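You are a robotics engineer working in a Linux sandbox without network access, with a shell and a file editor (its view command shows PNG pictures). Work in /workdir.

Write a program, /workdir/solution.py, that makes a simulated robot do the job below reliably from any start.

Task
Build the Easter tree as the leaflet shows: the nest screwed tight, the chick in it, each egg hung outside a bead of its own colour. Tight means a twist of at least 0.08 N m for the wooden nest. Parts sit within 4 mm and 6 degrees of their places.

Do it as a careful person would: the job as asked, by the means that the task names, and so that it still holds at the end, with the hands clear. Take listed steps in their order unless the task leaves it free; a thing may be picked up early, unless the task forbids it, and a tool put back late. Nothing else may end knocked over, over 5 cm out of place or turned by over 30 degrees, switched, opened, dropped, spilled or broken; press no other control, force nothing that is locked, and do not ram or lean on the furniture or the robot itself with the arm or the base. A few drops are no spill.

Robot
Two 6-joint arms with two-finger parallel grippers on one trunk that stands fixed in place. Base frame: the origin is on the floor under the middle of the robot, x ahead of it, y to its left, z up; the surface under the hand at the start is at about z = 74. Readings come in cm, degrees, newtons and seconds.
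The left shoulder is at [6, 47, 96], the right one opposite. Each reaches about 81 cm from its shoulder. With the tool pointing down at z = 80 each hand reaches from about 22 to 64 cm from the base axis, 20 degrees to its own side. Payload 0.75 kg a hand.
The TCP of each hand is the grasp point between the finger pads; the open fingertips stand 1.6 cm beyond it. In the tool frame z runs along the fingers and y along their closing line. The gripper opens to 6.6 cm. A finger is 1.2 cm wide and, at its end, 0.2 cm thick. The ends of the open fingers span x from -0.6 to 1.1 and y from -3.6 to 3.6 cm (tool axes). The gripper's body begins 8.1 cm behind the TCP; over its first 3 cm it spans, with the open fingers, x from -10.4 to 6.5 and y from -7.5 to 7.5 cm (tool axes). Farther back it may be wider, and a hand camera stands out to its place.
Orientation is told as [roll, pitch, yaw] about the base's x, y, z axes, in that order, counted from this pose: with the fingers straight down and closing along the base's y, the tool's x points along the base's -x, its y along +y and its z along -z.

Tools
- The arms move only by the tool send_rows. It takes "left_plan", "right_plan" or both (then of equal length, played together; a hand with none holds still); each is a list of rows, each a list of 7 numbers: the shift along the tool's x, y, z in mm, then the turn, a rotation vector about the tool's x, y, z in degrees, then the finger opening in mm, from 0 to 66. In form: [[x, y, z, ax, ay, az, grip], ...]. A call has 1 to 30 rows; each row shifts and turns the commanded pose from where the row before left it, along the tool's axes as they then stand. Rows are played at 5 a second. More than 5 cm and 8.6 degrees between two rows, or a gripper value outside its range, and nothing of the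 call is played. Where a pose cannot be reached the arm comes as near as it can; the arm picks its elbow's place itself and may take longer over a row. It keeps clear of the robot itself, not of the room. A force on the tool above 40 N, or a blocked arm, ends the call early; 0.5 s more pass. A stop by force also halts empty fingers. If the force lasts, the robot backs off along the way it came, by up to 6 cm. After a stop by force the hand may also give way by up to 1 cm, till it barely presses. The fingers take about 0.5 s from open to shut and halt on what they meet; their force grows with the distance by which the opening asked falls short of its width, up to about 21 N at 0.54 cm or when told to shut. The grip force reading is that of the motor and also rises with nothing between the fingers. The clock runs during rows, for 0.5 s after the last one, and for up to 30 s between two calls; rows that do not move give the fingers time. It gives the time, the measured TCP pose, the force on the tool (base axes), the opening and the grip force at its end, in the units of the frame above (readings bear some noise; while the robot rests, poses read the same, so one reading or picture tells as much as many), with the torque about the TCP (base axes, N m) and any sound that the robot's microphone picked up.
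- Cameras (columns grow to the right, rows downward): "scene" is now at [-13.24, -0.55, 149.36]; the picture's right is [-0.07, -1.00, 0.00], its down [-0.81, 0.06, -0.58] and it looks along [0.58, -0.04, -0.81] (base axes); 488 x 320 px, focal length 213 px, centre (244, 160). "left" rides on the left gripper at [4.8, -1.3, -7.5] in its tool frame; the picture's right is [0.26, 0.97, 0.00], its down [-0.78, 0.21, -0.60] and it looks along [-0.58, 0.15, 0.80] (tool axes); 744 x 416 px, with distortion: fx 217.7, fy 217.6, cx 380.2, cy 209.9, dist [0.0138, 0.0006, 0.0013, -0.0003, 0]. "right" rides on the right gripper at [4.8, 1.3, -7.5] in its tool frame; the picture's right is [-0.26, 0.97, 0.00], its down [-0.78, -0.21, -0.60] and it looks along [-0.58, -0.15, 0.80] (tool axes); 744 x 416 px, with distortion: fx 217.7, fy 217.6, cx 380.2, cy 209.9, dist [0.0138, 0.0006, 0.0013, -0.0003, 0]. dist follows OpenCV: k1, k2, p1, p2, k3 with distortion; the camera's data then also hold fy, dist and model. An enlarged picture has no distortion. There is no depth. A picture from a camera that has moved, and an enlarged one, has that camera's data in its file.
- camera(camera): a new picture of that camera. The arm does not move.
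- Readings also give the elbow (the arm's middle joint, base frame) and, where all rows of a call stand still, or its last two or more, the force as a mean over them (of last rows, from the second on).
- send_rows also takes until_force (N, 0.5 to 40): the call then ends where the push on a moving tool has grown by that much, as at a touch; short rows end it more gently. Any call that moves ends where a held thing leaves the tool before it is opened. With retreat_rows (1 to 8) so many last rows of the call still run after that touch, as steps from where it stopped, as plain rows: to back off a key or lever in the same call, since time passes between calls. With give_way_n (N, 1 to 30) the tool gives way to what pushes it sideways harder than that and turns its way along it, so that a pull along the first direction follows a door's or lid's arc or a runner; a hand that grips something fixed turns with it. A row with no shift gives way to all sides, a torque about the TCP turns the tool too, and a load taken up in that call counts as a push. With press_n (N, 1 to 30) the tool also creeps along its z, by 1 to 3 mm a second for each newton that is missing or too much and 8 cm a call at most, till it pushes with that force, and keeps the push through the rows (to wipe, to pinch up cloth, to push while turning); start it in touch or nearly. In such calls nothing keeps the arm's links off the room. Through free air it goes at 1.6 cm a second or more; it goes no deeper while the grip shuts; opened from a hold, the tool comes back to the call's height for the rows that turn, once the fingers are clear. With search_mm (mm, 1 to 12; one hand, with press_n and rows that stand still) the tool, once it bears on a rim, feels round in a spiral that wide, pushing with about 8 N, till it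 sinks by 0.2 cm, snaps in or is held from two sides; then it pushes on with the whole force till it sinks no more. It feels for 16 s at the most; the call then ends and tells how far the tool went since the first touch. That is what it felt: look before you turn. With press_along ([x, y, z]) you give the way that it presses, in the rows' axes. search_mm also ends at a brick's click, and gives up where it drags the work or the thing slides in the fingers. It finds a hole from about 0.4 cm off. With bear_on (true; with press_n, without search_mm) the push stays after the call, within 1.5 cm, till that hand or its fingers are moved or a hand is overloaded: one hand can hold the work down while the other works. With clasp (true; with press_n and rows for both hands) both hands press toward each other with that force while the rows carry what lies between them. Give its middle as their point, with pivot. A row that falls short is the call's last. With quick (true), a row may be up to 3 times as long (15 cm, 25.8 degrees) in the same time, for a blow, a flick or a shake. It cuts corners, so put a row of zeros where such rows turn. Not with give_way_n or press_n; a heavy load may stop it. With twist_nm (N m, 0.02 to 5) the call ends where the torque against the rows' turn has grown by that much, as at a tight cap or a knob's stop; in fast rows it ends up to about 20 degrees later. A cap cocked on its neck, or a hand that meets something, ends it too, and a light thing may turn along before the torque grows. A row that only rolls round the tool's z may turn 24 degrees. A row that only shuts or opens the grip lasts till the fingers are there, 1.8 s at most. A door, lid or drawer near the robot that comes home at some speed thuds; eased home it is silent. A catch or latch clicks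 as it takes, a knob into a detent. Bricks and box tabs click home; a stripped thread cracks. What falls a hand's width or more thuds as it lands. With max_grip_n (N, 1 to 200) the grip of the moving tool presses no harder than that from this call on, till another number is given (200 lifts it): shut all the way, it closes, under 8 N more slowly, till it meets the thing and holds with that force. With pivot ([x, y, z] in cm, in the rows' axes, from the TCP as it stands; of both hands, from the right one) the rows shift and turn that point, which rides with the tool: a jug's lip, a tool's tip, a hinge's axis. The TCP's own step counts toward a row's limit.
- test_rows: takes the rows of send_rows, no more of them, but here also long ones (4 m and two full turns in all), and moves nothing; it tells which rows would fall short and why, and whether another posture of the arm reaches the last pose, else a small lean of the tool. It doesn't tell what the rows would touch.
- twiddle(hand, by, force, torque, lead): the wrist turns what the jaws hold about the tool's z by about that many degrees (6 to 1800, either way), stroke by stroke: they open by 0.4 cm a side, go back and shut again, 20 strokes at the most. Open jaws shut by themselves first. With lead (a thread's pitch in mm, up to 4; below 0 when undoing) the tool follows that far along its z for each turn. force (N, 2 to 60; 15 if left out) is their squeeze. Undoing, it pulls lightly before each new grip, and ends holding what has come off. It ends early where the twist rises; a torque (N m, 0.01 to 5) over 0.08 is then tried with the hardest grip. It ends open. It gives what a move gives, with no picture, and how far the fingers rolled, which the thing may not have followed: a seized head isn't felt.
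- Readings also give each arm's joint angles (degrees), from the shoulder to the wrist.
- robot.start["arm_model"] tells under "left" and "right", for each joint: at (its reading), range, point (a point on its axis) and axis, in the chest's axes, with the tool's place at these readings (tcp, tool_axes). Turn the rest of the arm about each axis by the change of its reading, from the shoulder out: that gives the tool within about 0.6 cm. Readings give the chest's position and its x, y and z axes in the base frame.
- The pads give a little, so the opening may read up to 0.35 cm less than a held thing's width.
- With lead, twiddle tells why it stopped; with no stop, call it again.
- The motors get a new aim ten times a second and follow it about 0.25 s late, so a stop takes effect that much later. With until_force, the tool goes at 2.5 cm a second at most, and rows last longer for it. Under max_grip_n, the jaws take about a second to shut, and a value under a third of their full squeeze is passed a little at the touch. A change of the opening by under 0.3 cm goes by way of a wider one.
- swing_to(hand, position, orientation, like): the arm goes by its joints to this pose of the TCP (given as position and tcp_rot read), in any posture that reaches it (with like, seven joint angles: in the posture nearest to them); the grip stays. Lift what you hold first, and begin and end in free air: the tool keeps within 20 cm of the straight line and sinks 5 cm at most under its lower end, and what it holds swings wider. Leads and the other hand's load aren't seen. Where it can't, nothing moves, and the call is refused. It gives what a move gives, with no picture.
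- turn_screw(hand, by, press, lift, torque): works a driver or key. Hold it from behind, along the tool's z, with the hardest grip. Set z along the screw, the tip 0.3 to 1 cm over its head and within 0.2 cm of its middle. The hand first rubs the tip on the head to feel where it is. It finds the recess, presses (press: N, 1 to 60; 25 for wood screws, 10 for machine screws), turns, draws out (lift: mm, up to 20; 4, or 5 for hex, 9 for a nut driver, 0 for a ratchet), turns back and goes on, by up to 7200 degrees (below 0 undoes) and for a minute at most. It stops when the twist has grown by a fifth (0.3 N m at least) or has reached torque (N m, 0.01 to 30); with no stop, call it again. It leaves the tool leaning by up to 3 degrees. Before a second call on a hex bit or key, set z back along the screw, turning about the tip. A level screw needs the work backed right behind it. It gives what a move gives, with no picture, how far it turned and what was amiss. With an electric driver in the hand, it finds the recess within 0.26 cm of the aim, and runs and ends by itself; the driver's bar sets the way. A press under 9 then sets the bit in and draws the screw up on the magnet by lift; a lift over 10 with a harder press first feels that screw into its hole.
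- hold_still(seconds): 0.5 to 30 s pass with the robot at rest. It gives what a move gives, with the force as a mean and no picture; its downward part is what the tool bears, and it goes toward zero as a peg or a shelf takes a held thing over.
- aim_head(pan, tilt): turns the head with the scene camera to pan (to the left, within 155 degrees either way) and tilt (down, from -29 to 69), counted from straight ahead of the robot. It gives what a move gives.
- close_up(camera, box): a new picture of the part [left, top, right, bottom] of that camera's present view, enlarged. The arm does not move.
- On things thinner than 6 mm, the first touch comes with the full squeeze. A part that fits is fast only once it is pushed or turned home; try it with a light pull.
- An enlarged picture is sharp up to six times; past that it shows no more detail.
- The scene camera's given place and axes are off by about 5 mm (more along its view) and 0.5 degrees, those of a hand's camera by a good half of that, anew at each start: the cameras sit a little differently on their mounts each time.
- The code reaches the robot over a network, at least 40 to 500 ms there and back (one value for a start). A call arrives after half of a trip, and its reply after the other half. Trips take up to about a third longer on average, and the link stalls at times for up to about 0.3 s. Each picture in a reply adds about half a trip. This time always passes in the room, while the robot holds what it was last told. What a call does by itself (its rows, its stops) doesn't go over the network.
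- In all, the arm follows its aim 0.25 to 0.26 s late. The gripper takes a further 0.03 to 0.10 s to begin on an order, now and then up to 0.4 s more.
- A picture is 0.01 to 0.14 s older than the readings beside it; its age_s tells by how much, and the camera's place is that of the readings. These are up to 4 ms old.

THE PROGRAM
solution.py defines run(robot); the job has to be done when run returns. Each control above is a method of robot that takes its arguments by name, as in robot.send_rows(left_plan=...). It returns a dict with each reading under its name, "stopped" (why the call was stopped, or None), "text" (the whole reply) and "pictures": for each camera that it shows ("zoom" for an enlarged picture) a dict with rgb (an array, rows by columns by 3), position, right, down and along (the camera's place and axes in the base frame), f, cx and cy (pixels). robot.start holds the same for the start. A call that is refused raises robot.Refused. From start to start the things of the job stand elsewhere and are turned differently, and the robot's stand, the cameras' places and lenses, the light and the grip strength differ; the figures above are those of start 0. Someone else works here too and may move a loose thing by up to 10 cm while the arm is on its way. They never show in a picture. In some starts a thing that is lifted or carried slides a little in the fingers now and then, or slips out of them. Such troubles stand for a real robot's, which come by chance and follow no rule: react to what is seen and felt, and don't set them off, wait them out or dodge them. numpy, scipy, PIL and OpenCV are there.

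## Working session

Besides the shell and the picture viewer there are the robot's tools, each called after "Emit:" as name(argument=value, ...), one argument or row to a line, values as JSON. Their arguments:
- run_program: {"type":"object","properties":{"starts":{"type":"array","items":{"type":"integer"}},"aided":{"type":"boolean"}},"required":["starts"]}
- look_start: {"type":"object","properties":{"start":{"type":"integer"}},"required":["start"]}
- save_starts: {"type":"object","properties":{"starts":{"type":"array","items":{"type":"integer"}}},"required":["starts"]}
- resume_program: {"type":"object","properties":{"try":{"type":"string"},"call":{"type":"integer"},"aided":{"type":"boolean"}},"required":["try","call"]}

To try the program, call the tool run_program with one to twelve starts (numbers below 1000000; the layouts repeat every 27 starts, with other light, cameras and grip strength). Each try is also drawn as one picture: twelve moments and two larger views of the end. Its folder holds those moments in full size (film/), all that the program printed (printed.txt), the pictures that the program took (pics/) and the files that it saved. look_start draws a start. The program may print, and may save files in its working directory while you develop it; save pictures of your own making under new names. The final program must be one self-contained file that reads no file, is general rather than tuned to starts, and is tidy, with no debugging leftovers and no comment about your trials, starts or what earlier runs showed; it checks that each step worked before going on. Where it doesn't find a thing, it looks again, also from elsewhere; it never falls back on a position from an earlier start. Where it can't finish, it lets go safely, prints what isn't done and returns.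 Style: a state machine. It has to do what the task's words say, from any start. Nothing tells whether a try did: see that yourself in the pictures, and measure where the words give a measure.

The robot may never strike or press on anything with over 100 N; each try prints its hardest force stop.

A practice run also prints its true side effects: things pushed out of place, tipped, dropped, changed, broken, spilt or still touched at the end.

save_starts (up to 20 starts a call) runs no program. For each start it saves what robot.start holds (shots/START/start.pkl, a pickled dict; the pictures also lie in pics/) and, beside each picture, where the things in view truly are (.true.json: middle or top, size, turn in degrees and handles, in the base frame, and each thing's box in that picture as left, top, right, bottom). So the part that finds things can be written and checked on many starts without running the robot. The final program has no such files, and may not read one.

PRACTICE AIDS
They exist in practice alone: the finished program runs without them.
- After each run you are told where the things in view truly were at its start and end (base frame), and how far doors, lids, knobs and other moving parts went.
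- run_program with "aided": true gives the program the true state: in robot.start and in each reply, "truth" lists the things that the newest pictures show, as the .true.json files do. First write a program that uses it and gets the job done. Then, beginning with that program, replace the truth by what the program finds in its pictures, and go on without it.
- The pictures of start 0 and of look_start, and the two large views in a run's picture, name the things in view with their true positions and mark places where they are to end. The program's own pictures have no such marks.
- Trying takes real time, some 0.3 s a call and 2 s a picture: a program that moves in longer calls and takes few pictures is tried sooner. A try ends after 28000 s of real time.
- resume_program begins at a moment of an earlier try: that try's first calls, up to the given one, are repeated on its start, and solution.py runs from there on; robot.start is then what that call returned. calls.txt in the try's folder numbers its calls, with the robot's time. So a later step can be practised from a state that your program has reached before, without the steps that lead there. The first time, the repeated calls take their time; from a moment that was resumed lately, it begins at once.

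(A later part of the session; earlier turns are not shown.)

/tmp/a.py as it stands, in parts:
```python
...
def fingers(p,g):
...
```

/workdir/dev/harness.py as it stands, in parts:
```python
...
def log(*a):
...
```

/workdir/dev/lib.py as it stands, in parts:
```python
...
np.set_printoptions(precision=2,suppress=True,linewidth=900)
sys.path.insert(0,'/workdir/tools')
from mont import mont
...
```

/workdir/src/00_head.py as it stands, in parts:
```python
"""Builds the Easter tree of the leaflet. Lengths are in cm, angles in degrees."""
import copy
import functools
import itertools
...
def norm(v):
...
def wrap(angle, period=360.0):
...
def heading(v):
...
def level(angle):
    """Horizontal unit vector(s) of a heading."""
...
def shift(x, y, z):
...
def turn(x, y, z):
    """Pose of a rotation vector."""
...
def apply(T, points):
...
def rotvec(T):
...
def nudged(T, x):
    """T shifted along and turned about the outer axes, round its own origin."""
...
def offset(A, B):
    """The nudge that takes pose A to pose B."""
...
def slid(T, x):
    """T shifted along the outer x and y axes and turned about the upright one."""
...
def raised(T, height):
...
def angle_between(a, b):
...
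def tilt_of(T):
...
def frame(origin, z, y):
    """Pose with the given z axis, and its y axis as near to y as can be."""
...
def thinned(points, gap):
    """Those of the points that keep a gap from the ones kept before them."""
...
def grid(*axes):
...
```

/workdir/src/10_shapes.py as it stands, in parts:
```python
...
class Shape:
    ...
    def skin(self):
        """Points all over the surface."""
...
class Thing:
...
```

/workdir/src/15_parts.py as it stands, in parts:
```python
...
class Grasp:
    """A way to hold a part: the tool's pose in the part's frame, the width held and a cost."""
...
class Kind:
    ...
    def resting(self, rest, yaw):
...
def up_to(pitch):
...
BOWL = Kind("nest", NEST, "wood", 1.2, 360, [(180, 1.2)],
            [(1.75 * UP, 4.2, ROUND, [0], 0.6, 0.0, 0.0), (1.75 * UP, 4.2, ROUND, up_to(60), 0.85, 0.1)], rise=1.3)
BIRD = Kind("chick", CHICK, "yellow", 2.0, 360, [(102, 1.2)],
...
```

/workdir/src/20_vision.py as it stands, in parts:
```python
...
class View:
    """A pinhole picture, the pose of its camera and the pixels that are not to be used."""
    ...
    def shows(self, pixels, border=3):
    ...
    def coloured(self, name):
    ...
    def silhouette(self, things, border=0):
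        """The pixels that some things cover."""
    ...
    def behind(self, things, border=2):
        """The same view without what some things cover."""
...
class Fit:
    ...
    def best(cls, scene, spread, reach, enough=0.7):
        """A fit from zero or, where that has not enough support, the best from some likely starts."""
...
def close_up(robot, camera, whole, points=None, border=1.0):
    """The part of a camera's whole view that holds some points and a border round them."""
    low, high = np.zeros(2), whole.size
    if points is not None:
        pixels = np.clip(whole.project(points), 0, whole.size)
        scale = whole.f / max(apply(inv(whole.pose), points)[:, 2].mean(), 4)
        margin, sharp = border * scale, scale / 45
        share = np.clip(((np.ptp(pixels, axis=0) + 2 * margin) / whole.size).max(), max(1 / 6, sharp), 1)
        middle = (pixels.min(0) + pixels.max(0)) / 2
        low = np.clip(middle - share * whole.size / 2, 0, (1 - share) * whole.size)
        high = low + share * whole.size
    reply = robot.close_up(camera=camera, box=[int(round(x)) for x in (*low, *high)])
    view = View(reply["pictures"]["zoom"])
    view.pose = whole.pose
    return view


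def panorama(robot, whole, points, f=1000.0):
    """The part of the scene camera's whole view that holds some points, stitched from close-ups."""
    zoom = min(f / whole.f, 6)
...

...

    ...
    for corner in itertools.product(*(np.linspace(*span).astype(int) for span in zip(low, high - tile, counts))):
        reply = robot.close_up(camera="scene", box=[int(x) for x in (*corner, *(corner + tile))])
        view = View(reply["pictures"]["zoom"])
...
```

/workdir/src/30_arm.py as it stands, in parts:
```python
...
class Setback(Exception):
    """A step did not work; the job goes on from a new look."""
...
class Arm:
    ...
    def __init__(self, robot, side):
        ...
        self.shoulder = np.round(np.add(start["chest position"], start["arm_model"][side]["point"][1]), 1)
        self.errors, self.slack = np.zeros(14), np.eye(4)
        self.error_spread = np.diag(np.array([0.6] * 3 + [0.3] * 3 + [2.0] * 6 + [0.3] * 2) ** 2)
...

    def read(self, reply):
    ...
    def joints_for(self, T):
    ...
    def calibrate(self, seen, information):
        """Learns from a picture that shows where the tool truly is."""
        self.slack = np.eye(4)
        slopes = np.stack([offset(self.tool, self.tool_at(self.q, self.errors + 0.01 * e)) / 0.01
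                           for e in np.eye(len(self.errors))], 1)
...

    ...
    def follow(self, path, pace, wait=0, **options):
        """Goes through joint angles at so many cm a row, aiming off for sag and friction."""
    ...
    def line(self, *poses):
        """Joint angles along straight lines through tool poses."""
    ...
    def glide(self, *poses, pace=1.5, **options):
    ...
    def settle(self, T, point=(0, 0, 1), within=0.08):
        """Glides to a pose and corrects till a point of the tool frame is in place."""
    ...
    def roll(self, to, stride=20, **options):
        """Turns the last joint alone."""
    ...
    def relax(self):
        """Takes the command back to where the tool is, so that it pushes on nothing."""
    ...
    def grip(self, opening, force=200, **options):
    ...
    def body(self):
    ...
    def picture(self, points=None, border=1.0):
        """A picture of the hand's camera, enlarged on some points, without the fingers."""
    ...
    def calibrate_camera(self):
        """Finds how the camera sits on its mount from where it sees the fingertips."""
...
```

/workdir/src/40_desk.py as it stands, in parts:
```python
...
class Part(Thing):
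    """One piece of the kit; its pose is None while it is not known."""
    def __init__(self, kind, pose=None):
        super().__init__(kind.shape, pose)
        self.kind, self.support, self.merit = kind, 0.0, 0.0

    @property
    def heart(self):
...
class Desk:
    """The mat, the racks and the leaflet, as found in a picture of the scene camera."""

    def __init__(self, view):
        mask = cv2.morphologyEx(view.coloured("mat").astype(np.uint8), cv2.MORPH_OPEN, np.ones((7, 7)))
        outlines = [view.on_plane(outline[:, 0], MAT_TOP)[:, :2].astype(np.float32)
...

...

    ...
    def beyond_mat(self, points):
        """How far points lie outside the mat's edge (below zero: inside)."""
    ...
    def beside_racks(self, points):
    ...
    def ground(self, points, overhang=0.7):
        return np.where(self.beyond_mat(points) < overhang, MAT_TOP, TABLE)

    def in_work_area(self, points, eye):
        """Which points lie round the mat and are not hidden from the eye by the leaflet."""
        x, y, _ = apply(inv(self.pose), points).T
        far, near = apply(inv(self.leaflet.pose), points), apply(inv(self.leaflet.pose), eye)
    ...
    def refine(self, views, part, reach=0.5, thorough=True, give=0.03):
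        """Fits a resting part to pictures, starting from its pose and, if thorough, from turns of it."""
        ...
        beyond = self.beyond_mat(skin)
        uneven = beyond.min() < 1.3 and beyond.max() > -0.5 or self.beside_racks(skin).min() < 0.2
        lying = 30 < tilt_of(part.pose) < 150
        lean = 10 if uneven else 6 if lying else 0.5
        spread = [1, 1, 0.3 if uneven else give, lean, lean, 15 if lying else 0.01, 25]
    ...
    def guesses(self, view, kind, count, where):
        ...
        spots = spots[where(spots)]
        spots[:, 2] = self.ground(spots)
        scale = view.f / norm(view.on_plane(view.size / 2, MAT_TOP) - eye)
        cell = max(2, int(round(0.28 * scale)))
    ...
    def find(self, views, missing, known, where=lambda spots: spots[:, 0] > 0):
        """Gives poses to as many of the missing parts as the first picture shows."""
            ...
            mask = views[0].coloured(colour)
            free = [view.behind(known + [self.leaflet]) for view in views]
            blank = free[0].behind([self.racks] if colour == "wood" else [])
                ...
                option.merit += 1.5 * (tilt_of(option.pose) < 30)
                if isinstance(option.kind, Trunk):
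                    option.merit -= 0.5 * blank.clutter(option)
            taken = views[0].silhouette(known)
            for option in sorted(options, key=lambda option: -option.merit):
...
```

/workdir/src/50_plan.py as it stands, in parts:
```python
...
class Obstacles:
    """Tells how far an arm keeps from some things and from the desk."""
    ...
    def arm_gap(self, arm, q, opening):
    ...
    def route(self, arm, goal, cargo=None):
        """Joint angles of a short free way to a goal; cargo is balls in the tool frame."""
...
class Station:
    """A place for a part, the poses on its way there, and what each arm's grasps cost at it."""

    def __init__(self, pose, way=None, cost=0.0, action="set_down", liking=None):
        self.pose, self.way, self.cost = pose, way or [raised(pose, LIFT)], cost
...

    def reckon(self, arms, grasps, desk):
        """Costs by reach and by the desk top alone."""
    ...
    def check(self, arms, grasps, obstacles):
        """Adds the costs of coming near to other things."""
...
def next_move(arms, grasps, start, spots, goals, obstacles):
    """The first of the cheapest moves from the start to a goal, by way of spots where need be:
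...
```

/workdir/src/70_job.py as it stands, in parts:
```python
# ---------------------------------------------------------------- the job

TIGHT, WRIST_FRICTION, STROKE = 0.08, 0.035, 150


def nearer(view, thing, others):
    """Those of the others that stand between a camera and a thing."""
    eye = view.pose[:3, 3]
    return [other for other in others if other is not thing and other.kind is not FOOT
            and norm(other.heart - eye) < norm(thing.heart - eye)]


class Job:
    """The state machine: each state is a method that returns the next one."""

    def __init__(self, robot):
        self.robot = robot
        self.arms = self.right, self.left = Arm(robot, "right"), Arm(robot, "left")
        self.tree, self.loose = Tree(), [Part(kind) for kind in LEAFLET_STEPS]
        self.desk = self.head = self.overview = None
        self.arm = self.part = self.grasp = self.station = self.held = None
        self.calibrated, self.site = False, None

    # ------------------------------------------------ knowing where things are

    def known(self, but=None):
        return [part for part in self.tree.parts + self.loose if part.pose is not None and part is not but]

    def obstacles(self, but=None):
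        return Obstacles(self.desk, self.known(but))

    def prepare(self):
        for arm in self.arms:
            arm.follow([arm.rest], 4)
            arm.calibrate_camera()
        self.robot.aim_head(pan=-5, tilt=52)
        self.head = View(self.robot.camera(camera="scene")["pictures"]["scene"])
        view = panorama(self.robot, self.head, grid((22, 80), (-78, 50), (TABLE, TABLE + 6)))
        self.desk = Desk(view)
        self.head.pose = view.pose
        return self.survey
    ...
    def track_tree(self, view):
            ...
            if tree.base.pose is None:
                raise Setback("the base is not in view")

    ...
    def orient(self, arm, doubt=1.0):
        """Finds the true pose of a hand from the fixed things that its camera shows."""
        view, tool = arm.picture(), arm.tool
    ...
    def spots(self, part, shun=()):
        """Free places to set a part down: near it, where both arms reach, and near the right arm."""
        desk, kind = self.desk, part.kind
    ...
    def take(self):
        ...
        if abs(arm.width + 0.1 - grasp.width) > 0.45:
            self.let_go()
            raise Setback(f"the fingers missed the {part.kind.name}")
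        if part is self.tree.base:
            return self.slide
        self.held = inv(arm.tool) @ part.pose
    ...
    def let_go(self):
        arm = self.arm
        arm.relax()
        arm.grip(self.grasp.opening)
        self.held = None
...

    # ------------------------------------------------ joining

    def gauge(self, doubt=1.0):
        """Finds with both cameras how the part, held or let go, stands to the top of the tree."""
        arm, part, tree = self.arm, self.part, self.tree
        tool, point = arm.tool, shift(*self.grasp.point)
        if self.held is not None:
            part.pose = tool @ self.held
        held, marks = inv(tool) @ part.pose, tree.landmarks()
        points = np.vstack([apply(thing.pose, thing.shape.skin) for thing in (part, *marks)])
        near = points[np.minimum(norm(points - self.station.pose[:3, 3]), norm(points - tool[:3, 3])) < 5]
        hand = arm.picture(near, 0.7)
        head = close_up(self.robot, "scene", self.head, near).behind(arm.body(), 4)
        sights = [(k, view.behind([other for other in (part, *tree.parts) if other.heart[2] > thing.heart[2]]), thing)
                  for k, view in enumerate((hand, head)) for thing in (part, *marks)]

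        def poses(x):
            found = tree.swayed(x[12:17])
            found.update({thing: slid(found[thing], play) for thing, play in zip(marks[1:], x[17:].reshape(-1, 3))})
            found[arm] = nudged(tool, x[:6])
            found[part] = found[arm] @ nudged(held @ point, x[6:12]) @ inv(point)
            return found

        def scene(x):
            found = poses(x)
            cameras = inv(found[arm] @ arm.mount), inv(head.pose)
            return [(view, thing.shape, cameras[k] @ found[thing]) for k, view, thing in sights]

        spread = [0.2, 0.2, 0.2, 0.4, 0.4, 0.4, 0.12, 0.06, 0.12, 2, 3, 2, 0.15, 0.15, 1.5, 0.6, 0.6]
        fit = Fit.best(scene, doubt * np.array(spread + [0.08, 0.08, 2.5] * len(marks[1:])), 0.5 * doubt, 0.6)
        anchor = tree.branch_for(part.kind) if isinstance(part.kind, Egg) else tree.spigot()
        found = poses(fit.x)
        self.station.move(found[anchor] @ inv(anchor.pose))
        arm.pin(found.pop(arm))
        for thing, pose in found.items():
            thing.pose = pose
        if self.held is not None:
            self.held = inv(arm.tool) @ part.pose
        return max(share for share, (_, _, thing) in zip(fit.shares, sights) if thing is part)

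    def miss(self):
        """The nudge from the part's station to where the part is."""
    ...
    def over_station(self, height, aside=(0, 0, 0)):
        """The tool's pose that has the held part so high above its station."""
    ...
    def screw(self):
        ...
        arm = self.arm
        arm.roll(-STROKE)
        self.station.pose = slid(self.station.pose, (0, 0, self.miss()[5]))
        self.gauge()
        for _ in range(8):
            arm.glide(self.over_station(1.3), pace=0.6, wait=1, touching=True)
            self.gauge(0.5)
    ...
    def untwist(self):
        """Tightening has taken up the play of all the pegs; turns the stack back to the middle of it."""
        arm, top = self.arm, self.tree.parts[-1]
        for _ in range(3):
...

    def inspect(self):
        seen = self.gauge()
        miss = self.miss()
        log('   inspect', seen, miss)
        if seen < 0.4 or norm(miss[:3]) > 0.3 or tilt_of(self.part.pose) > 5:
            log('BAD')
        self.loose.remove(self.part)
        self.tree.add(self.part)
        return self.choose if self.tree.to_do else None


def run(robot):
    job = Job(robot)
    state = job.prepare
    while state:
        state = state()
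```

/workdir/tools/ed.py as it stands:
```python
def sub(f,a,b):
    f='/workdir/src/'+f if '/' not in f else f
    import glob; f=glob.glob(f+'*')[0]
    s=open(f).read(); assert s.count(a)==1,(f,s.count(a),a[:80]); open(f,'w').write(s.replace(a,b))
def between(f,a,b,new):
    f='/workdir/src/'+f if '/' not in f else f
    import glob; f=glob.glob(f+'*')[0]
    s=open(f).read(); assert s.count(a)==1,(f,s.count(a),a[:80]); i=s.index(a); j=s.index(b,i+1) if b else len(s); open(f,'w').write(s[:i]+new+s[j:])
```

```bash
cd /workdir && cat > src/60_tree.py <<'EOF'
# ---------------------------------------------------------------- the tree

LEAFLET_STEPS = [LONG_TRUNK, BRANCHES["pink"], SHORT_TRUNK, BRANCHES["blue"], SHORT_TRUNK, BRANCHES["yellow"],
                 STUDDED_TRUNK, BRANCHES["purple"], BOWL, BIRD] + [egg for egg in EGGS.values() for _ in range(2)]


class Tree:
    """The base and the parts that are on it, in the leaflet's order."""

    def __init__(self):
        self.base = Part(FOOT)
        self.parts = [self.base]

    @property
    def to_do(self):
        kinds = list(LEAFLET_STEPS)
        for part in self.parts[1:]:
            kinds.remove(part.kind)
        return kinds

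    @property
    def stack(self):
        return [part for part in self.parts if part.kind.rise]

    @property
    def branches(self):
        return [part for part in self.parts if isinstance(part.kind, Branch)]

    @property
    def spigot(self):
        """The part that has the topmost peg."""
        return next(part for part in self.parts[::-1] if part is self.base or isinstance(part.kind, Trunk))

    def branch_for(self, egg):
        return next(part for part in self.parts if part.kind is BRANCHES[egg.colour])

    def landmarks(self):
        """The branches and the parts that the next one is to touch."""
        return [part for part in self.stack[1:] if part in self.branches + self.parts[-2:]]

    def swayed(self, x, loose=()):
        """The poses after the base has slid and turned by x[:3], what is on it has leant by x[3:5],
        and each loose part has slid and turned within its play by three numbers more."""
        foot = raised(self.base.pose, FOOT.rise)
        change = nudged(foot, np.r_[x[:2], 0, x[3:5], x[2]]) @ inv(foot)
        poses = {part: slid(part.pose, x) if part is self.base else change @ part.pose for part in self.parts}
        poses.update({part: slid(poses[part], play) for part, play in zip(loose, np.reshape(x[5:], (-1, 3)))})
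        return poses

    def place(self, poses):
        for part in self.parts:
            part.pose = self.hanging(part) if isinstance(part.kind, Egg) else poses.get(part, part.pose)

    def straighten(self):
        """The stack stands straight when nothing touches it."""
        centre, poses = np.r_[self.base.pose[:2, 3], MAT_TOP], {}
        for part in self.parts:
            poses[part] = shift(*centre) @ turn(0, 0, heading(part.pose[:3, 0]))
            centre += part.kind.rise * UP
        self.place(poses)

    def mouth(self):
        """How far the topmost square peg stands above the place of the next part."""
        spigot, top = self.spigot, self.stack[-1]
        return spigot.pose[2, 3] + spigot.shape.solids[1].high[2] - top.pose[2, 3] - top.kind.rise

    def stations(self, liking):
        """The places where the next part may go."""
        kind, top = self.to_do[0], self.stack[-1]
        if isinstance(kind, Egg):
            return self.hooks(kind, liking)
        anchor, yaws, clear = top if kind is BIRD else self.spigot, ROUND, 3.2
        seat = raised(anchor.pose, top.pose[2, 3] + top.kind.rise - anchor.pose[2, 3])
        if isinstance(kind, Trunk):
            yaws = SQUARE
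        elif isinstance(kind, Branch):
            wanted = heading(self.branches[-1].pose[:3, 1] if self.branches else self.base.pose[:3, 0])
            yaws = [yaw for yaw in SQUARE if abs(wrap(heading(seat[:3, 0]) + yaw - wanted, 180)) < 45]
            clear = top.kind.top - top.kind.rise + 1.6
        action = "screw" if kind is BOWL else "nestle" if kind is BIRD else "seat"
        poses = [seat @ turn(0, 0, yaw) for yaw in yaws]
        return [Station(pose, [raised(pose, clear)], 0, action, liking, anchor) for pose in poses]

    def hooks(self, kind, liking):
        """Ways to lead an egg's ring over a free tip of its branch, down to just outside the bead."""
        branch, stations = self.branch_for(kind), []
        for side in (0, 180):
            end = branch.pose @ turn(0, 0, side) @ shift(branch.kind.half, 0, 0)
            if all(norm(part.heart - end[:3, 3]) > 6 for part in self.parts if part.kind is kind):
                for flip, swing in itertools.product((0, 180), (0, -20, 20)):
                    hanging = turn(swing, 0, 0) @ turn(0, -12, 0) @ turn(0, 0, flip) @ shift(0, 0, -RING_HEIGHT)
                    way = [end @ shift(x, 0, z) @ hanging for x, z in ((1.6, 2.2), (-0.3, 1.85), (-2.1, 0.6))]
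                    stations.append(Station(way[-1], way[:-1], abs(swing) / 60, "hang", liking, branch))
        return stations

    def hanging(self, egg):
        """The pose in which an egg comes to rest on the hook next to it."""
        branch = self.branch_for(egg.kind)
        out = np.sign(apply(inv(branch.pose), egg.heart)[0]) * (branch.kind.half - 2.3)
        yaw = 0 if branch.pose[:3, 0] @ egg.pose[:3, 0] > 0 else 180
        return branch.pose @ shift(out, 0, ROD_HEIGHT - 0.65 - RING_HEIGHT) @ turn(0, 0, yaw)


EOF
cat > src/65_scene.py <<'EOF'
# ---------------------------------------------------------------- where everything is


class Scene:
    """What the robot knows of the desk, the tree and the loose parts, and how it looks at them."""

    def __init__(self, robot):
        self.robot = robot
        robot.aim_head(pan=-5, tilt=52)
        self.head = View(robot.camera(camera="scene")["pictures"]["scene"])
        view = panorama(robot, self.head, grid((22, 80), (-78, 50), (TABLE, TABLE + 6)))
        self.tree, self.loose = Tree(), [Part(kind) for kind in LEAFLET_STEPS]
        self.desk = Desk(view, self.tree.base)
        self.head.pose = view.pose

    def known(self, *but):
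        return [part for part in self.tree.parts + self.loose if part.pose is not None and part not in but]

    def lying_about(self, kind=None):
        return [part for part in self.loose if part.pose is not None and kind in (None, part.kind)]

    def missing(self):
        return sorted((part for part in self.loose if part.pose is None), key=lambda part: part.kind.colour == "wood")

    def obstacles(self, *but):
        return Obstacles(self.desk, self.known(*but))

    def view_of(self, part, view):
        """A view without what stands between its camera and a part."""
        eye = view.pose[:3, 3]
        return view.behind([other for other in self.known(part, self.tree.base)
                            if part is self.tree.base or norm(other.heart - eye) < norm(part.heart - eye)])

    def survey(self):
        view = panorama(self.robot, self.head, apply(self.desk.pose, grid((-21, 32), (-58, 54), (0, 6))))
        self.track_tree(view)
        for part in self.tree.parts[len(self.tree.stack):]:
            if self.has_gone(part, view):
                self.tree.parts.remove(part)
                self.loose.append(Part(part.kind))
        for part in self.lying_about():
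            if self.has_gone(part, view):
                part.pose = None
        self.desk.find([view], self.missing(), self.known())

    def has_gone(self, part, view):
        """Whether a picture shows that a part is not where it was."""
        free, cover = self.view_of(part, view), view.silhouette([part])
        if not cover.any() or free.hidden[cover].mean() > 0.5:
            return False
        share = view.coloured(part.kind.colour)[cover & ~free.hidden].mean()
        if part in self.tree.parts:
            return share < 0.15
        seen = self.desk.refine([free], Part(part.kind, part.pose), thorough=False)
        return (self.desk.in_work_area(part.heart[None], view.pose[:3, 3])[0] and
                (share < 0.33 or seen.support < 0.4 or norm(seen.heart - part.heart) > 0.6))

    def look_at_tree(self, arm):
        points = apply(self.tree.base.pose, grid((-12, 12), (-12, 12), (0, 24)))
        self.track_tree(close_up(self.robot, "scene", self.head, points).behind(arm.body(), 4))

    def track_tree(self, view):
        tree, base = self.tree, Part(FOOT, self.tree.base.pose)
        if base.pose is None or self.desk.refine([self.view_of(tree.base, view)], base, 0.8, False).support < 0.35:
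            base.pose = None
            self.desk.find([view], [base], [])
            if base.pose is None:
                raise Setback("the base is not in view")
        if tree.base.pose is None:
            tree.base.pose = base.pose
        moved = offset(tree.base.pose, base.pose)[:2]
        tree.place(tree.swayed(np.r_[moved, 0, 0, 0]))
        tree.straighten()
        views = {part: self.view_of(part, view) for part in tree.stack}
        for part in tree.branches + [tree.spigot] * (norm(moved) > 1):
            most = part.kind.period / 2 if norm(moved) > 1 else 22
            part.pose = part.pose @ turn(0, 0, max(
                np.arange(-most, most), key=lambda yaw: views[part].slide(
                    part.shape, part.pose @ turn(0, 0, yaw), np.zeros((1, 3)), 3)[0] - 0.08 * abs(yaw) / most))

        def scene(x):
            poses = tree.swayed(x, tree.branches)
            return [(free, part.shape, inv(view.pose) @ poses[part]) for part, free in views.items()]

        fit = Fit(scene, [0.3, 0.3, 0.5, 0.01, 0.01] + [0.05, 0.05, 2] * len(tree.branches), 0.4)
        tree.place(tree.swayed(fit.x, tree.branches))

    def orient(self, arm, doubt=1.0, covers=()):
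        """Finds the true pose of a hand from the fixed things that its camera shows."""
        base, desk, tool = self.tree.base, self.desk, arm.tool
        view = arm.picture().behind([*self.known(base), *covers])
        marks = [(view.behind([base, desk.racks]), desk.mat), (view, desk.racks), (view, base)]

        def scene(x):
            camera = inv(nudged(tool, x) @ arm.mount)
            return [(free, mark.shape, camera @ mark.pose) for free, mark in marks]

        spread = np.repeat([0.25 * doubt ** 0.5, 0.4 * doubt ** 0.85], 3)
        fit = Fit.best(scene, spread, 0.8 * doubt ** 0.4, 0.7 if doubt == 1 else 0.9)
        if fit.support > 0.58 and fit.count > 50:
            arm.calibrate(nudged(tool, fit.x), fit.information)
            return True
        return False

    def locate(self, arm, part, point, reach, thorough=False):
        """Where a hand's camera, enlarged on a point of a resting part, sees that part."""
        points = apply(part.pose, part.shape.skin)
        view = self.view_of(part, arm.picture(points[norm(points - apply(part.pose, point)) < 8], 1.5))
        seen = self.desk.refine([view], Part(part.kind, part.pose), reach, False, 0.2)
        if thorough and seen.support < 0.6:
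            self.desk.refine([view], seen, reach, True, 0.2)
        if part.kind is FOOT:
            seen.pose = slid(part.pose, offset(part.pose, seen.pose)[[0, 1, 5]])
        spun = rotvec(inv(part.pose) @ seen.pose)[2]
        seen.pose = seen.pose @ turn(0, 0, -spun if part.kind is BOWL else wrap(spun, part.kind.period) - spun)
        return seen

    def spots(self, part, shun=()):
        """Free places to set a part down: near it, where both arms reach, and near the right arm."""
        desk, kind = self.desk, part.kind
        things = [*self.known(part), *shun, desk.racks, desk.leaflet]
        taken = cKDTree(np.vstack([apply(thing.pose, thing.shape.skin)[:, :2] for thing in things]))
        points = apply(desk.pose, grid(np.arange(-13, 14, 2), np.arange(-35, 36, 2), [0]))
        room = np.minimum(taken.query(points[:, :2])[0], 8)
        chosen = []
        for anchor in (part.heart[:2], (38, 0), (38, -30)):
            order = np.argsort(0.3 * norm(points[:, :2] - anchor) - room)
            chosen += list(thinned(points[order][room[order] > 3.4], 4.5)[:3])
        rests = [kind.resting(kind.rests[0], yaw) for yaw in range(0, 1 if kind is BOWL else kind.period, 30)]
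        if tilt_of(part.pose) > 60:
            lying = shift(*-part.heart) @ part.pose
            lying = raised(lying, -apply(lying, kind.shape.skin)[:, 2].min())
            rests += [turn(0, 0, yaw) @ lying for yaw in range(0, 360, 30)]
        poses = [shift(*point) @ rest for point in thinned(np.array(chosen), 3) for rest in rests]
        return [Station(pose, cost=norm(pose[:3, 3] - part.heart) / 150) for pose in poses
                if taken.query(apply(pose, kind.balls[:, :3])[:, :2])[0].min() > 2
                and desk.beyond_mat(apply(pose, kind.balls[:, :3])).max() < 0]


EOF
python3 - <<'EOF'
import sys; sys.path.insert(0,'/workdir/tools')
from ed import *
s=open('/workdir/src/70_job.py').read()
tail=s[s.index('    # ------------------------------------------------ joining'):]
head='''# ---------------------------------------------------------------- the job

TIGHT, WRIST_FRICTION, STROKE = 0.08, 0.035, 150
PATIENCE = 24


class Job:
    """The state machine: each state is a method that returns the next one."""

    def __init__(self, robot):
        self.robot = robot
        self.arms = self.right, self.left = Arm(robot, "right"), Arm(robot, "left")
        self.scene = self.tree = None
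        self.arm, self.part, self.grasp, self.station = self.right, None, None, None
        self.held = None  # the part's pose in the tool frame
        self.efforts = self.setbacks = self.strokes = 0
        self.bearing = 0.0

    def step(self, state):
        try:
            return state()
        except (Setback, self.robot.Refused) as trouble:
            print("Setback:", trouble)
            self.efforts, self.setbacks = self.efforts + 1, self.setbacks + 1
            return self.recover if self.efforts < PATIENCE + 4 else self.finish

    def prepare(self):
        for arm in self.arms:
            arm.follow([arm.rest], 4)
            arm.calibrate_camera()
        self.scene = Scene(self.robot)
        self.tree = self.scene.tree
        return self.survey

    def survey(self):
        for arm in self.arms:
            self.park(arm)
        self.scene.survey()
        if any(arm.sights < 3 for arm in self.arms):
            return self.calibrate
        return self.choose if self.tree.to_do else self.finish

    def calibrate(self):
        """Each arm looks at the mat from several sides to learn its errors."""
        obstacles = self.scene.obstacles()
        for arm in self.arms:
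            middle = apply(self.scene.desk.pose, (0, -14 if arm is self.right else 22, 0))
            bearing = heading(middle - arm.shoulder) + 3 * self.setbacks
            for swing, reach, height, skew, pitch in ((0, 40, 24, 0, 0), (-18, 46, 17, 40, 30), (10, 50, 24, -45, 45),
                                                      (8, 48, 15, 50, -10), (-5, 55, 17, 45, 55), (0, 36, 16, -50, 0)):
                point = np.r_[(arm.shoulder + reach * level(bearing + swing))[:2], MAT_TOP + height]
                q = arm.joints_for(Grasp(point, 0, bearing + swing + skew + 90, -pitch, 0).tool)
                if arm.room(q) > 0 and obstacles.arm_gap(arm, q[None], arm.opening)[0] > 2.4:
                    self.travel(arm, q)
                    self.scene.orient(arm, 1 + 12 / (1 + arm.sights) ** 2)
            if arm.sights < 3:
                raise Setback(f"the {arm.side} camera does not show the mat")
        return self.choose

    def recover(self):
        """After a setback: puts down what is still in the fingers, then looks at everything anew."""
        arm, part = self.arm, self.part
        if self.scene is None:
            return self.prepare
        if self.held is not None and arm.width > 0.5:
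            part.pose = arm.tool @ self.held
            self.back_out()
            self.weigh_up()
            self.station = self.cheapest(self.scene.spots(part)) or Station(part.origin)
            self.go(arm, self.station.way[0] @ inv(self.held))
            return self.set_down
        if self.held is not None:
            arm.grip(self.grasp.opening)
            self.held = part.pose = None
        return self.survey

    def back_out(self):
        """Takes a held part out of the tree the way it went in."""
        if norm(self.miss()[:3]) < norm(offset(self.station.pose, self.station.way[0])[:3]) - 0.5:
            self.arm.glide(*(pose @ inv(self.held) for pose in self.station.way[::-1]), pace=0.4, touching=True)

    def finish(self):
        with contextlib.suppress(Setback, self.robot.Refused):
            if self.held is not None:
                drop = apply(self.arm.tool @ self.held, self.part.shape.skin)[:, 2].min() - MAT_TOP
                self.arm.follow(self.arm.line(self.arm.tool, raised(self.arm.tool, -drop)), 0.4,
                                touching=True, until_force=10)
                self.let_go()
            for arm in self.arms if self.scene else ():
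                self.park(arm)
        to_do = self.tree.to_do if self.tree else LEAFLET_STEPS
        print("Not done: " + ", ".join(kind.name for kind in to_do) if to_do else "The Easter tree is built.")

    # ------------------------------------------------ moving through the air

    def travel(self, arm, q):
        self.park(self.left if arm is self.right else self.right)
        if self.held is None:
            way = self.scene.obstacles().route(arm, q)
        else:
            balls = self.part.kind.balls
            way = self.scene.obstacles(self.part).route(arm, q, np.c_[apply(self.held, balls[:, :3]), balls[:, 3]])
        arm.follow(way, 3.5)
        arm.slack = np.eye(4)

    def go(self, arm, tool):
        self.travel(arm, arm.joints_for(arm.slack @ tool))

    def park(self, arm):
        if np.abs(arm.q - arm.rest).max() > 5:
            arm.follow(self.scene.obstacles().route(arm, arm.rest), 4)
            arm.slack = np.eye(4)

    # ------------------------------------------------ choosing the next move

    def choose(self):
        self.efforts += 1
        if self.efforts > PATIENCE:
            return self.finish
        if len(self.tree.parts) == 1 and self.site_cost(self.tree.base.pose) > 1.0:
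            return self.choose_site
        parts = sorted(self.scene.lying_about(self.tree.to_do[0]),
                       key=lambda part: (part is not self.part, norm(part.heart - self.right.shoulder)))
        for part in parts:
            if self.adopt(part, self.move_for(part, self.tree.stations(self.liking))):
                return self.approach
        return self.make_room if parts else self.search

    def liking(self, arm, grasp, tool):
        """What a grasp costs at the tree, where both cameras should see the joint."""
        kind = self.tree.to_do[0]
        if arm is not self.right:
            return np.inf
        if kind is BOWL:
            return 0 if norm(grasp.tool[:2, 3]) < 0.25 and tilt_of(tool) > 174 else np.inf
        hiding = max(0.0, 1 - angle_between(tool[:3, 2], tool[:3, 3] - self.scene.head.pose[:3, 3]) / 45)
        if isinstance(kind, Egg):
            return 0.5 * hiding
        lean = np.degrees(np.arcsin(-tool[2, 0]))
        return 1.5 * hiding + abs(lean - (45 if isinstance(kind, Trunk) else 20)) / 40

    def move_for(self, part, goals, ignored=()):
        """The first move that takes a part toward a goal. A grasp at hand is liked; after setbacks others get a turn."""
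        random = np.random.default_rng(self.setbacks)

        def liking(arm, _, tool):
            return min(norm(tool[:3, :3] - arm.tool[:3, :3]).sum() + norm(tool[:3, 3] - arm.tool[:3, 3]) / 30,
                       0.8) + 0.25 * min(self.setbacks, 4) * random.random()

        return next_move(self.arms, part.kind.grasps, Station(part.pose, liking=liking),
                         [] if part.kind is FOOT else self.scene.spots(part), goals, self.scene.obstacles(part, *ignored))

    def adopt(self, part, move):
        if move:
            self.part, (self.arm, self.grasp, self.station) = part, move
        return bool(move)

    def make_room(self):
        """Finds the loose parts that keep the hand from the next one or from its place, and moves one away."""
        scene, kind = self.scene, self.tree.to_do[0]
        for part in scene.lying_about(kind):
            goals = self.tree.stations(self.liking)
            ends = np.array([part.heart] + [goal.pose[:3, 3] for goal in goals])
            blocking = sorted((other for other in scene.lying_about() if other is not part),
                              key=lambda other: norm(ends - other.heart).min())[:6]
            if self.move_for(part, goals, blocking):
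                for other in blocking[::-1]:
                    if self.move_for(part, goals, [one for one in blocking if one is not other]):
                        blocking.remove(other)
                for other in blocking:
                    shun = [Thing(BASE, shift(*point)) for point in (other.heart, *thinned(ends, 3))]
                    if self.adopt(other, self.move_for(other, scene.spots(other, shun))):
                        return self.approach
        for part in scene.lying_about(kind):
            part.pose = None
        return self.search

    def search(self):
        """Looks for the next part with the hands' cameras, from above the mat and round it."""
        scene, kind = self.scene, self.tree.to_do[0]
        places = apply(scene.desk.pose, grid((-12, 2, 16), np.arange(-48, 49, 16), [0]))
        likely = next(part.origin for part in scene.missing() if part.kind is kind)
        for place in places[np.argsort(norm(places - (self.tree.base.pose if likely is None else likely)[:3, 3]))]:
            arm = self.right if place[1] < 0 else self.left
            q = self.lookout(arm, place + np.random.default_rng(self.efforts).uniform(-3, 3, 3))
            if q is not None:
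                self.travel(arm, q)
                arm.grip(6.6)
                scene.orient(arm)
                view = panorama(self.robot, arm.camera(), place + grid((-14, 14), (-14, 14), [0]), arm.side, 420)
                scene.desk.find([view.behind(arm.body()[:1], 5)], scene.missing(), scene.known(),
                                lambda spots: norm(spots - place) < 17)
                if scene.lying_about(kind):
                    return self.choose
        for part in scene.loose:
            if part.kind.colour == kind.colour:
                part.pose = None
        scene.desk.mirages.clear()
        raise Setback(f"the {kind.name} is nowhere in view")

    def lookout(self, arm, place):
        """Joint angles at which a hand's camera looks down on a place, as steeply as the arm can."""
        bearing, obstacles = heading(place - arm.shoulder), self.scene.obstacles()
        for slant, swing, away in itertools.product((0, 15, 30, 45), (0, -30, 30, -60, 60), (30, 36)):
            along = apply(turn(*-slant * level(bearing + swing + 90)), -UP)
            tools = [frame(place - away * along, along, level(down)) @ inv(arm.mount) for down in range(5, 360, 30)]
            q = arm.joints_for(np.array(tools))
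            q = q[(arm.room(q) > 3) & (obstacles.arm_gap(arm, q, 6.6) > 2.4)]
            if len(q):
                return q[norm(q - arm.q).argmin()]
        return None

    def site_cost(self, pose):
        """How unhandy a place of the base is: the right hand has to stand upright over the nest
        and get at every branch, which it does best if none points straight away from it."""
        way = pose[:2, 3] - self.right.shoulder[:2]
        skew = abs(wrap(heading(pose[:3, 0]) - heading(way), 180))
        return max(0, norm(way) - 48.5) ** 2 / 6 + (skew - 51) ** 2 / 70

    def choose_site(self):
        scene, base, desk = self.scene, self.tree.base, self.scene.desk
        if self.site_cost(base.pose @ turn(0, 0, 90)) <= 1.0:
            base.pose = base.pose @ turn(0, 0, 90)
            return self.choose
        others = scene.lying_about()
        skins = [cKDTree(apply(part.pose, part.shape.skin)[:, :2]) for part in others]
        sites = []
        for step in grid(np.arange(-16, 8), np.arange(-16, 10), [0]):
            pose = min((shift(*step) @ base.pose @ turn(0, 0, yaw) for yaw in range(-45, 135, 3)),
                       key=lambda T: self.site_cost(T) + abs(wrap(heading(T[:3, 0]) - heading(base.pose[:3, 0]), 90)) / 100)
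            track = np.linspace(base.pose[:3, 3], pose[:3, 3], 6)[1:]
            if self.site_cost(pose) < 0.6 and desk.beside_racks(track).min() > 8 and desk.beyond_mat(track).max() < -7.5:
                blocking = [part for part, skin in zip(others, skins) if skin.query(track[:, :2])[0].min() < 7.8]
                sites.append((self.site_cost(pose) + norm(step) / 8 + 2 * len(blocking), pose, track, blocking))
        for _, pose, track, blocking in sorted(sites, key=lambda site: site[0])[:12]:
            shun = [Thing(BASE, shift(*point)) for point in track]
            if any(self.adopt(part, self.move_for(part, scene.spots(part, shun))) for part in blocking):
                return self.approach
            way = offset(base.pose, pose)
            site = Station(slid(base.pose, (*way[:2], wrap(way[5], 90))), action="slide")
            if not blocking and self.adopt(base, self.move_for(base, [site])):
                return self.approach
        raise Setback("there is no way to draw the base near")

    # ------------------------------------------------ picking up and putting down

    def approach(self):
        arm, part, grasp = self.arm, self.part, self.grasp
        arm.opening = grasp.opening
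        self.go(arm, part.pose @ grasp.tool @ shift(0, 0, -BACK_OFF))
        self.scene.orient(arm, covers=[part])
        seen = self.scene.locate(arm, part, grasp.point, 0.7, thorough=True)
        part.origin = part.pose
        if seen.support < 0.4:
            if part is not self.tree.base:
                self.scene.desk.mirages.append(copy.copy(part))
                part.pose = None
            raise Setback(f"the {part.kind.name} is not where it was seen")
        change = offset(part.pose @ grasp.tool, seen.pose @ grasp.tool)
        part.pose = seen.pose
        return self.take if norm(change[:3]) < 0.8 and norm(change[3:]) < 9 else self.choose

    def take(self):
        arm, part, grasp = self.arm, self.part, self.grasp
        arm.glide(part.pose @ grasp.tool @ shift(0, 0, -5), part.pose @ grasp.tool @ shift(0, 0, -2.5), wait=1)
        seen = self.scene.locate(arm, part, grasp.point, 0.4)
        if seen.support < 0.3:
            arm.glide(arm.tool @ shift(0, 0, -4))
            raise Setback(f"the {part.kind.name} has moved")
        part.pose = part.origin = seen.pose
        arm.settle(part.pose @ grasp.tool, within=0.15)
        arm.grip(0)
        if abs(arm.width + 0.1 - grasp.width) > 0.45:
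            self.let_go()
            raise Setback(f"the fingers missed the {part.kind.name}")
        if part is self.tree.base:
            return self.slide
        self.held = inv(arm.tool) @ part.pose
        self.held[1, 3] -= apply(self.held, grasp.point)[1]
        arm.glide(raised(arm.tool, LIFT), pace=1.2)
        return self.carry

    def slide(self):
        """Draws the base over the mat by its peg."""
        arm, base = self.arm, self.tree.base
        hold = inv(base.pose) @ arm.tool
        for _ in range(2):
            arm.glide(self.station.pose @ hold, pace=0.7, wait=2, touching=True)
        base.pose = arm.tool @ inv(hold)
        self.tree.straighten()
        self.let_go()
        return self.survey

    def let_go(self):
        arm = self.arm
        arm.relax()
        arm.grip(self.grasp.opening)
        self.held = None
        arm.glide(arm.tool @ shift(0, 0, -BACK_OFF), pace=1.5)

    def weigh_up(self):
        """Finds how the part sits in the fingers."""
        arm, part, point = self.arm, self.part, shift(*self.grasp.point)
        if arm.width < 0.5:
            raise Setback(f"the {part.kind.name} has slipped out")
        points = apply(self.held, part.shape.skin)
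        view = arm.picture(apply(arm.tool, points[norm(points) < 9]), 1.0)

        def held(x):
            return nudged(self.held @ point, x) @ inv(point)

        for spread in ([0.3, 0.06, 0.3, 4, 8, 4], [0.6, 0.1, 0.6, 8, 20, 8]):
            fit = Fit.best(lambda x: [(view, part.shape, inv(arm.mount) @ held(x))], spread, 0.4, 0.6)
            self.held = held(fit.x) if fit.support > 0.3 else self.held
            if fit.support > 0.55:
                break
        part.pose = arm.tool @ self.held

    def cheapest(self, stations):
        """The best of some stations for the part as it sits in the fingers, if the arm gets to any."""
        grasp, obstacles = copy.copy(self.grasp), self.scene.obstacles(self.part)
        grasp.tool = inv(self.held)
        for station in stations:
            station.reckon([self.arm], [grasp], self.scene.desk)
            station.check([self.arm], [grasp], obstacles)
        return min((station for station in stations if np.isfinite(station.costs[0, 0])),
                   key=lambda station: station.costs[0, 0], default=None)

    def carry(self):
        """Takes the part to the start of its way in; if it has slid in the fingers, to a station that suits."""
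        arm = self.arm
        for _ in range(4):
            self.weigh_up()
            point = shift(*self.grasp.point)
            slip = offset(inv(self.grasp.tool) @ point, self.held @ point)
            if norm(slip[:3]) > 0.45 or norm(slip[3:]) > 7:
                goals = [self.station] if self.station.action == "set_down" else self.tree.stations(self.liking)
                self.station = (self.cheapest(goals) or self.cheapest(self.scene.spots(self.part))
                                or Station(self.part.origin))
            way = offset(self.part.pose, self.station.way[0])
            if norm(way[:3]) < 1.2 and norm(way[3:]) < 8:
                return getattr(self, self.station.action)
            self.go(arm, self.station.way[0] @ inv(self.held))
        raise Setback(f"the {self.part.kind.name} does not keep still in the fingers")

    def set_down(self):
        arm = self.arm
        self.part.pose = arm.tool @ self.held
        self.scene.orient(arm)
        arm.glide(self.over_station(1.2))
        self.weigh_up()
        arm.glide(self.over_station(0.6), self.over_station(-0.25), pace=0.3, wait=1, touching=True)
        self.part.pose = self.station.pose
        self.let_go()
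        return self.survey

'''
open('/workdir/src/70_job.py','w').write(head+tail)
sub('00','import copy\n','import contextlib\nimport copy\n')
between('70','    def gauge(self','    def miss(self','''    def gauge(self, doubt=1.0):
        """Finds with both cameras how the part, held or let go, stands to the tree; tells how well it shows."""
        arm, part, tree = self.arm, self.part, self.tree
        tool, point, marks = arm.tool, shift(*self.grasp.point), tree.landmarks()
        if self.held is not None:
            if arm.width < 0.5:
                raise Setback(f"the {part.kind.name} has slipped out")
            part.pose = tool @ self.held
        held, things = inv(tool) @ part.pose, (part, tree.base, *marks)
        points = np.vstack([apply(thing.pose, thing.shape.skin) for thing in things])
        near = points[np.minimum(norm(points - apply(self.station.pose, part.kind.heart)), norm(points - part.heart)) < 5.5]
        hand = arm.picture(near, 0.7)
        head = close_up(self.robot, "scene", self.scene.head, near).behind(arm.body(), 4)
        sights = [(k, view.behind([other for other in (part, *tree.parts) if other.heart[2] > thing.heart[2]]), thing)
                  for k, view in enumerate((hand, head)) for thing in things]

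        def poses(x):
            found = tree.swayed(x[12:], marks)
            found[arm] = nudged(tool, x[:6])
            found[part] = found[arm] @ nudged(held @ point, x[6:12]) @ inv(point)
            return found

        def scene(x):
            found = poses(x)
            cameras = inv(found[arm] @ arm.mount), inv(head.pose)
            return [(view, thing.shape, cameras[k] @ found[thing]) for k, view, thing in sights]

        spread = [0.2, 0.2, 0.2, 0.4, 0.4, 0.4, 0.12, 0.06, 0.12, 2, 3, 2, 0.15, 0.15, 1.0, 0.6, 0.6]
        fit = Fit.best(scene, doubt * np.array(spread + [0.08, 0.08, 2] * len(marks)), 0.5 * doubt, 0.6)
        found = poses(fit.x)
        arm.pin(found[arm])
        tree.place(found)
        part.pose = found[part]
        if self.held is not None:
            self.held = inv(arm.tool) @ part.pose
        return max(share for share, (_, _, thing) in zip(fit.shares, sights) if thing is part)

''')
sub('70','''        arm.roll(-STROKE)
        self.station.pose = slid(self.station.pose, (0, 0, self.miss()[5]))
''','''        arm.roll(-STROKE)
        self.held = self.held @ turn(0, 0, -self.miss()[5])
        self.scene.look_at_tree(arm)
        self.bearing = heading(self.tree.branches[0].pose[:3, 0])
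''')
sub('70','''        arm = self.arm
        while arm.q[5]''','''        arm = self.arm
        arm.grip(0)
        while arm.q[5]''')
between('70','        arm, top = self.arm, self.tree.parts[-1]','        self.let_go()','''        arm, top = self.arm, self.tree.branches[-1]
        for most in (10, 7, 4):
            self.scene.look_at_tree(arm)
            twisted = wrap(self.bearing - heading(top.pose[:3, 0]), 90)
            log('   twisted', twisted, arm.twist, [wrap(heading(p.pose[:3, 0]), 90).round(1).item() for p in self.tree.branches])
            if twisted < 1.5 or arm.twist < -WRIST_FRICTION - TIGHT / 2:
                break
            arm.roll(arm.q[5] - min(twisted, most), 1)
''')
sub('70','''        self.let_go()
        self.part.pose = station.pose = self.tree.hanging(self.part)
''','''        self.let_go()
        self.part.pose = self.tree.hanging(self.part)
        self.station = Station(self.part.pose, anchor=station.anchor)
''')
between('70','    def inspect(self',None,'''    def inspect(self):
        """Checks that the part has stayed in its place without the fingers."""
        part = self.part
        for doubt in (1.0, 2.0):
            seen, miss = self.gauge(doubt), self.miss()
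            log('   inspect', round(seen, 2), miss)
            if isinstance(part.kind, Egg):
                anchor = self.station.anchor
                out, aside, up = np.abs(apply(inv(anchor.pose) @ part.pose, RING_HEIGHT * UP))
                placed = -3.0 < out - anchor.kind.half < -1.2 and max(aside, up) < 0.65
            else:
                placed = norm(miss[:3]) < 0.35 and tilt_of(part.pose) < 5
            if placed and seen > 0.35:
                self.scene.loose.remove(part)
                self.tree.parts.append(part)
                self.tree.straighten()
                self.efforts = self.setbacks = 0
                return self.choose if self.tree.to_do else self.survey
            self.robot.hold_still(seconds=2)
        if seen <= 0.35:
            part.pose = None
        raise Setback(f"the {part.kind.name} does not sit in its place")


def run(robot):
    job = Job(robot)
    state = job.prepare
    while state:
        state = job.step(state)
''')
between('50','    def __init__(self, pose, way=None','    def reckon(self','''    def __init__(self, pose, way=None, cost=0.0, action="set_down", liking=None, anchor=Thing(None, np.eye(4))):
        self.cost, self.action, self.liking, self.anchor = cost, action, liking, anchor
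        self.stops = inv(anchor.pose) @ np.array([*(way or [raised(pose, LIFT)]), pose])
        self.costs, self.checked = None, False

    @property
    def pose(self):
        return self.anchor.pose @ self.stops[-1]

    @property
    def way(self):
        return list(self.anchor.pose @ self.stops[:-1])

''')
sub('20','def panorama(robot, whole, points, f=1000.0):\n    """The part of the scene camera','def panorama(robot, whole, points, camera="scene", f=1000.0):\n    """The part of a camera')
sub('20','robot.close_up(camera="scene", box','robot.close_up(camera=camera, box')
sub('30','self.errors, self.slack = np.zeros(14), np.eye(4)','self.errors, self.slack, self.sights = np.zeros(14), np.eye(4), 0')
sub('30','''        self.slack = np.eye(4)
        slopes''','''        self.slack, self.sights = np.eye(4), self.sights + 1
        slopes''')
sub('40','self.kind, self.support, self.merit = kind, 0.0, 0.0','self.kind, self.support, self.merit = kind, 0.0, 0.0\n        self.origin = None  # where it was last taken from')
sub('40','    def __init__(self, view):\n','    def __init__(self, view, base):\n        self.base = base\n        self.mirages = []  # sightings that a closer look did not bear out\n')
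sub('40','''        return np.where(self.beyond_mat(points) < overhang, MAT_TOP, TABLE)
''','''        return np.where(self.beyond_mat(points) < overhang, MAT_TOP, TABLE)

    def beside_base(self, points):
        return norm(points[..., :2] - self.base.pose[:2, 3]) - 7
''')
sub('40','''        spots[:, 2] = self.ground(spots)
''','''        spots[:, 2] = self.ground(spots) + (0 if kind is FOOT else FOOT.rise * (self.beside_base(spots) < -0.4))
''')
sub('40','''self.beside_racks(skin).min() < 0.2
''','''self.beside_racks(skin).min() < 0.2
        uneven = kind is not FOOT and (uneven or self.beside_base(skin).min() < 0.2)
''')
sub('40','free = [view.behind(known + [self.leaflet]) for view in views]','''covers = [thing for thing in known if thing is not self.base or colour == "green"]
            free = [view.behind(covers + [self.leaflet]) for view in views]''')
sub('40','taken = views[0].silhouette(known)','taken = views[0].silhouette(covers)')
sub('40','''                if isinstance(option.kind, Trunk):''','''                option.merit *= 0.6 ** sum(mirage.kind is option.kind and norm(mirage.heart - option.heart) < 1.5
                                           and angle_between(mirage.pose[:3, 2], option.pose[:3, 2]) < 30
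                                           for mirage in self.mirages)
                if isinstance(option.kind, Trunk):''')
sub('15','up_to(60), 0.85, 0.1)], rise=1.3)','up_to(60), 0.85, 0.1)], rise=1.42)')
EOF
cat > solution.py <<'EOF'
import os; os.environ['OMP_NUM_THREADS']='1'
import sys; sys.path.insert(0,'/workdir/dev')
import harness
harness.DUMP=True
def run(robot): harness.run(robot)
EOF
cat > tools/sm <<'EOF'
#!/usr/bin/env python3
# one-paragraph summary per run
import sys,glob,re
for d in sorted(glob.glob('/workdir/runs/'+sys.argv[1]+'*'),key=lambda d:int(d.split('start')[-1])):
    L=open(d+'/log.txt').read().split('\n'); T=[l for l in L if ' t=' in l][-1]
    n=lambda k:sum(k in l for l in L)
    print(d.split('/')[-1],[l for l in L if 'END' in l],re.search(r't=\d+ cpu=\d+',T)[0],'appr',n('APPROACH'),'down',n('SET_DOWN'),'att',n(' attempt '),'search',n('SEARCH'),'room',n('MAKE_ROOM'))
    ev=[l for l in L if '!!' in l and 'is built' not in l or '   <' in l and 'torque grew' not in l and 'out of reach' not in l or 'Error' in l]
    m=int(sys.argv[2]) if len(sys.argv)>2 else 6
    for l in ev[:m]+ev[m:][-1:]: print('     ',l.replace('Setback: ','').replace('; the commanded pose is now the measured one','').replace('send_rows ','')[:130])
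EOF
chmod +x tools/sm; python3 -c "
import sys; sys.path.insert(0,'dev'); import lib"
```

```text
(no output)
```

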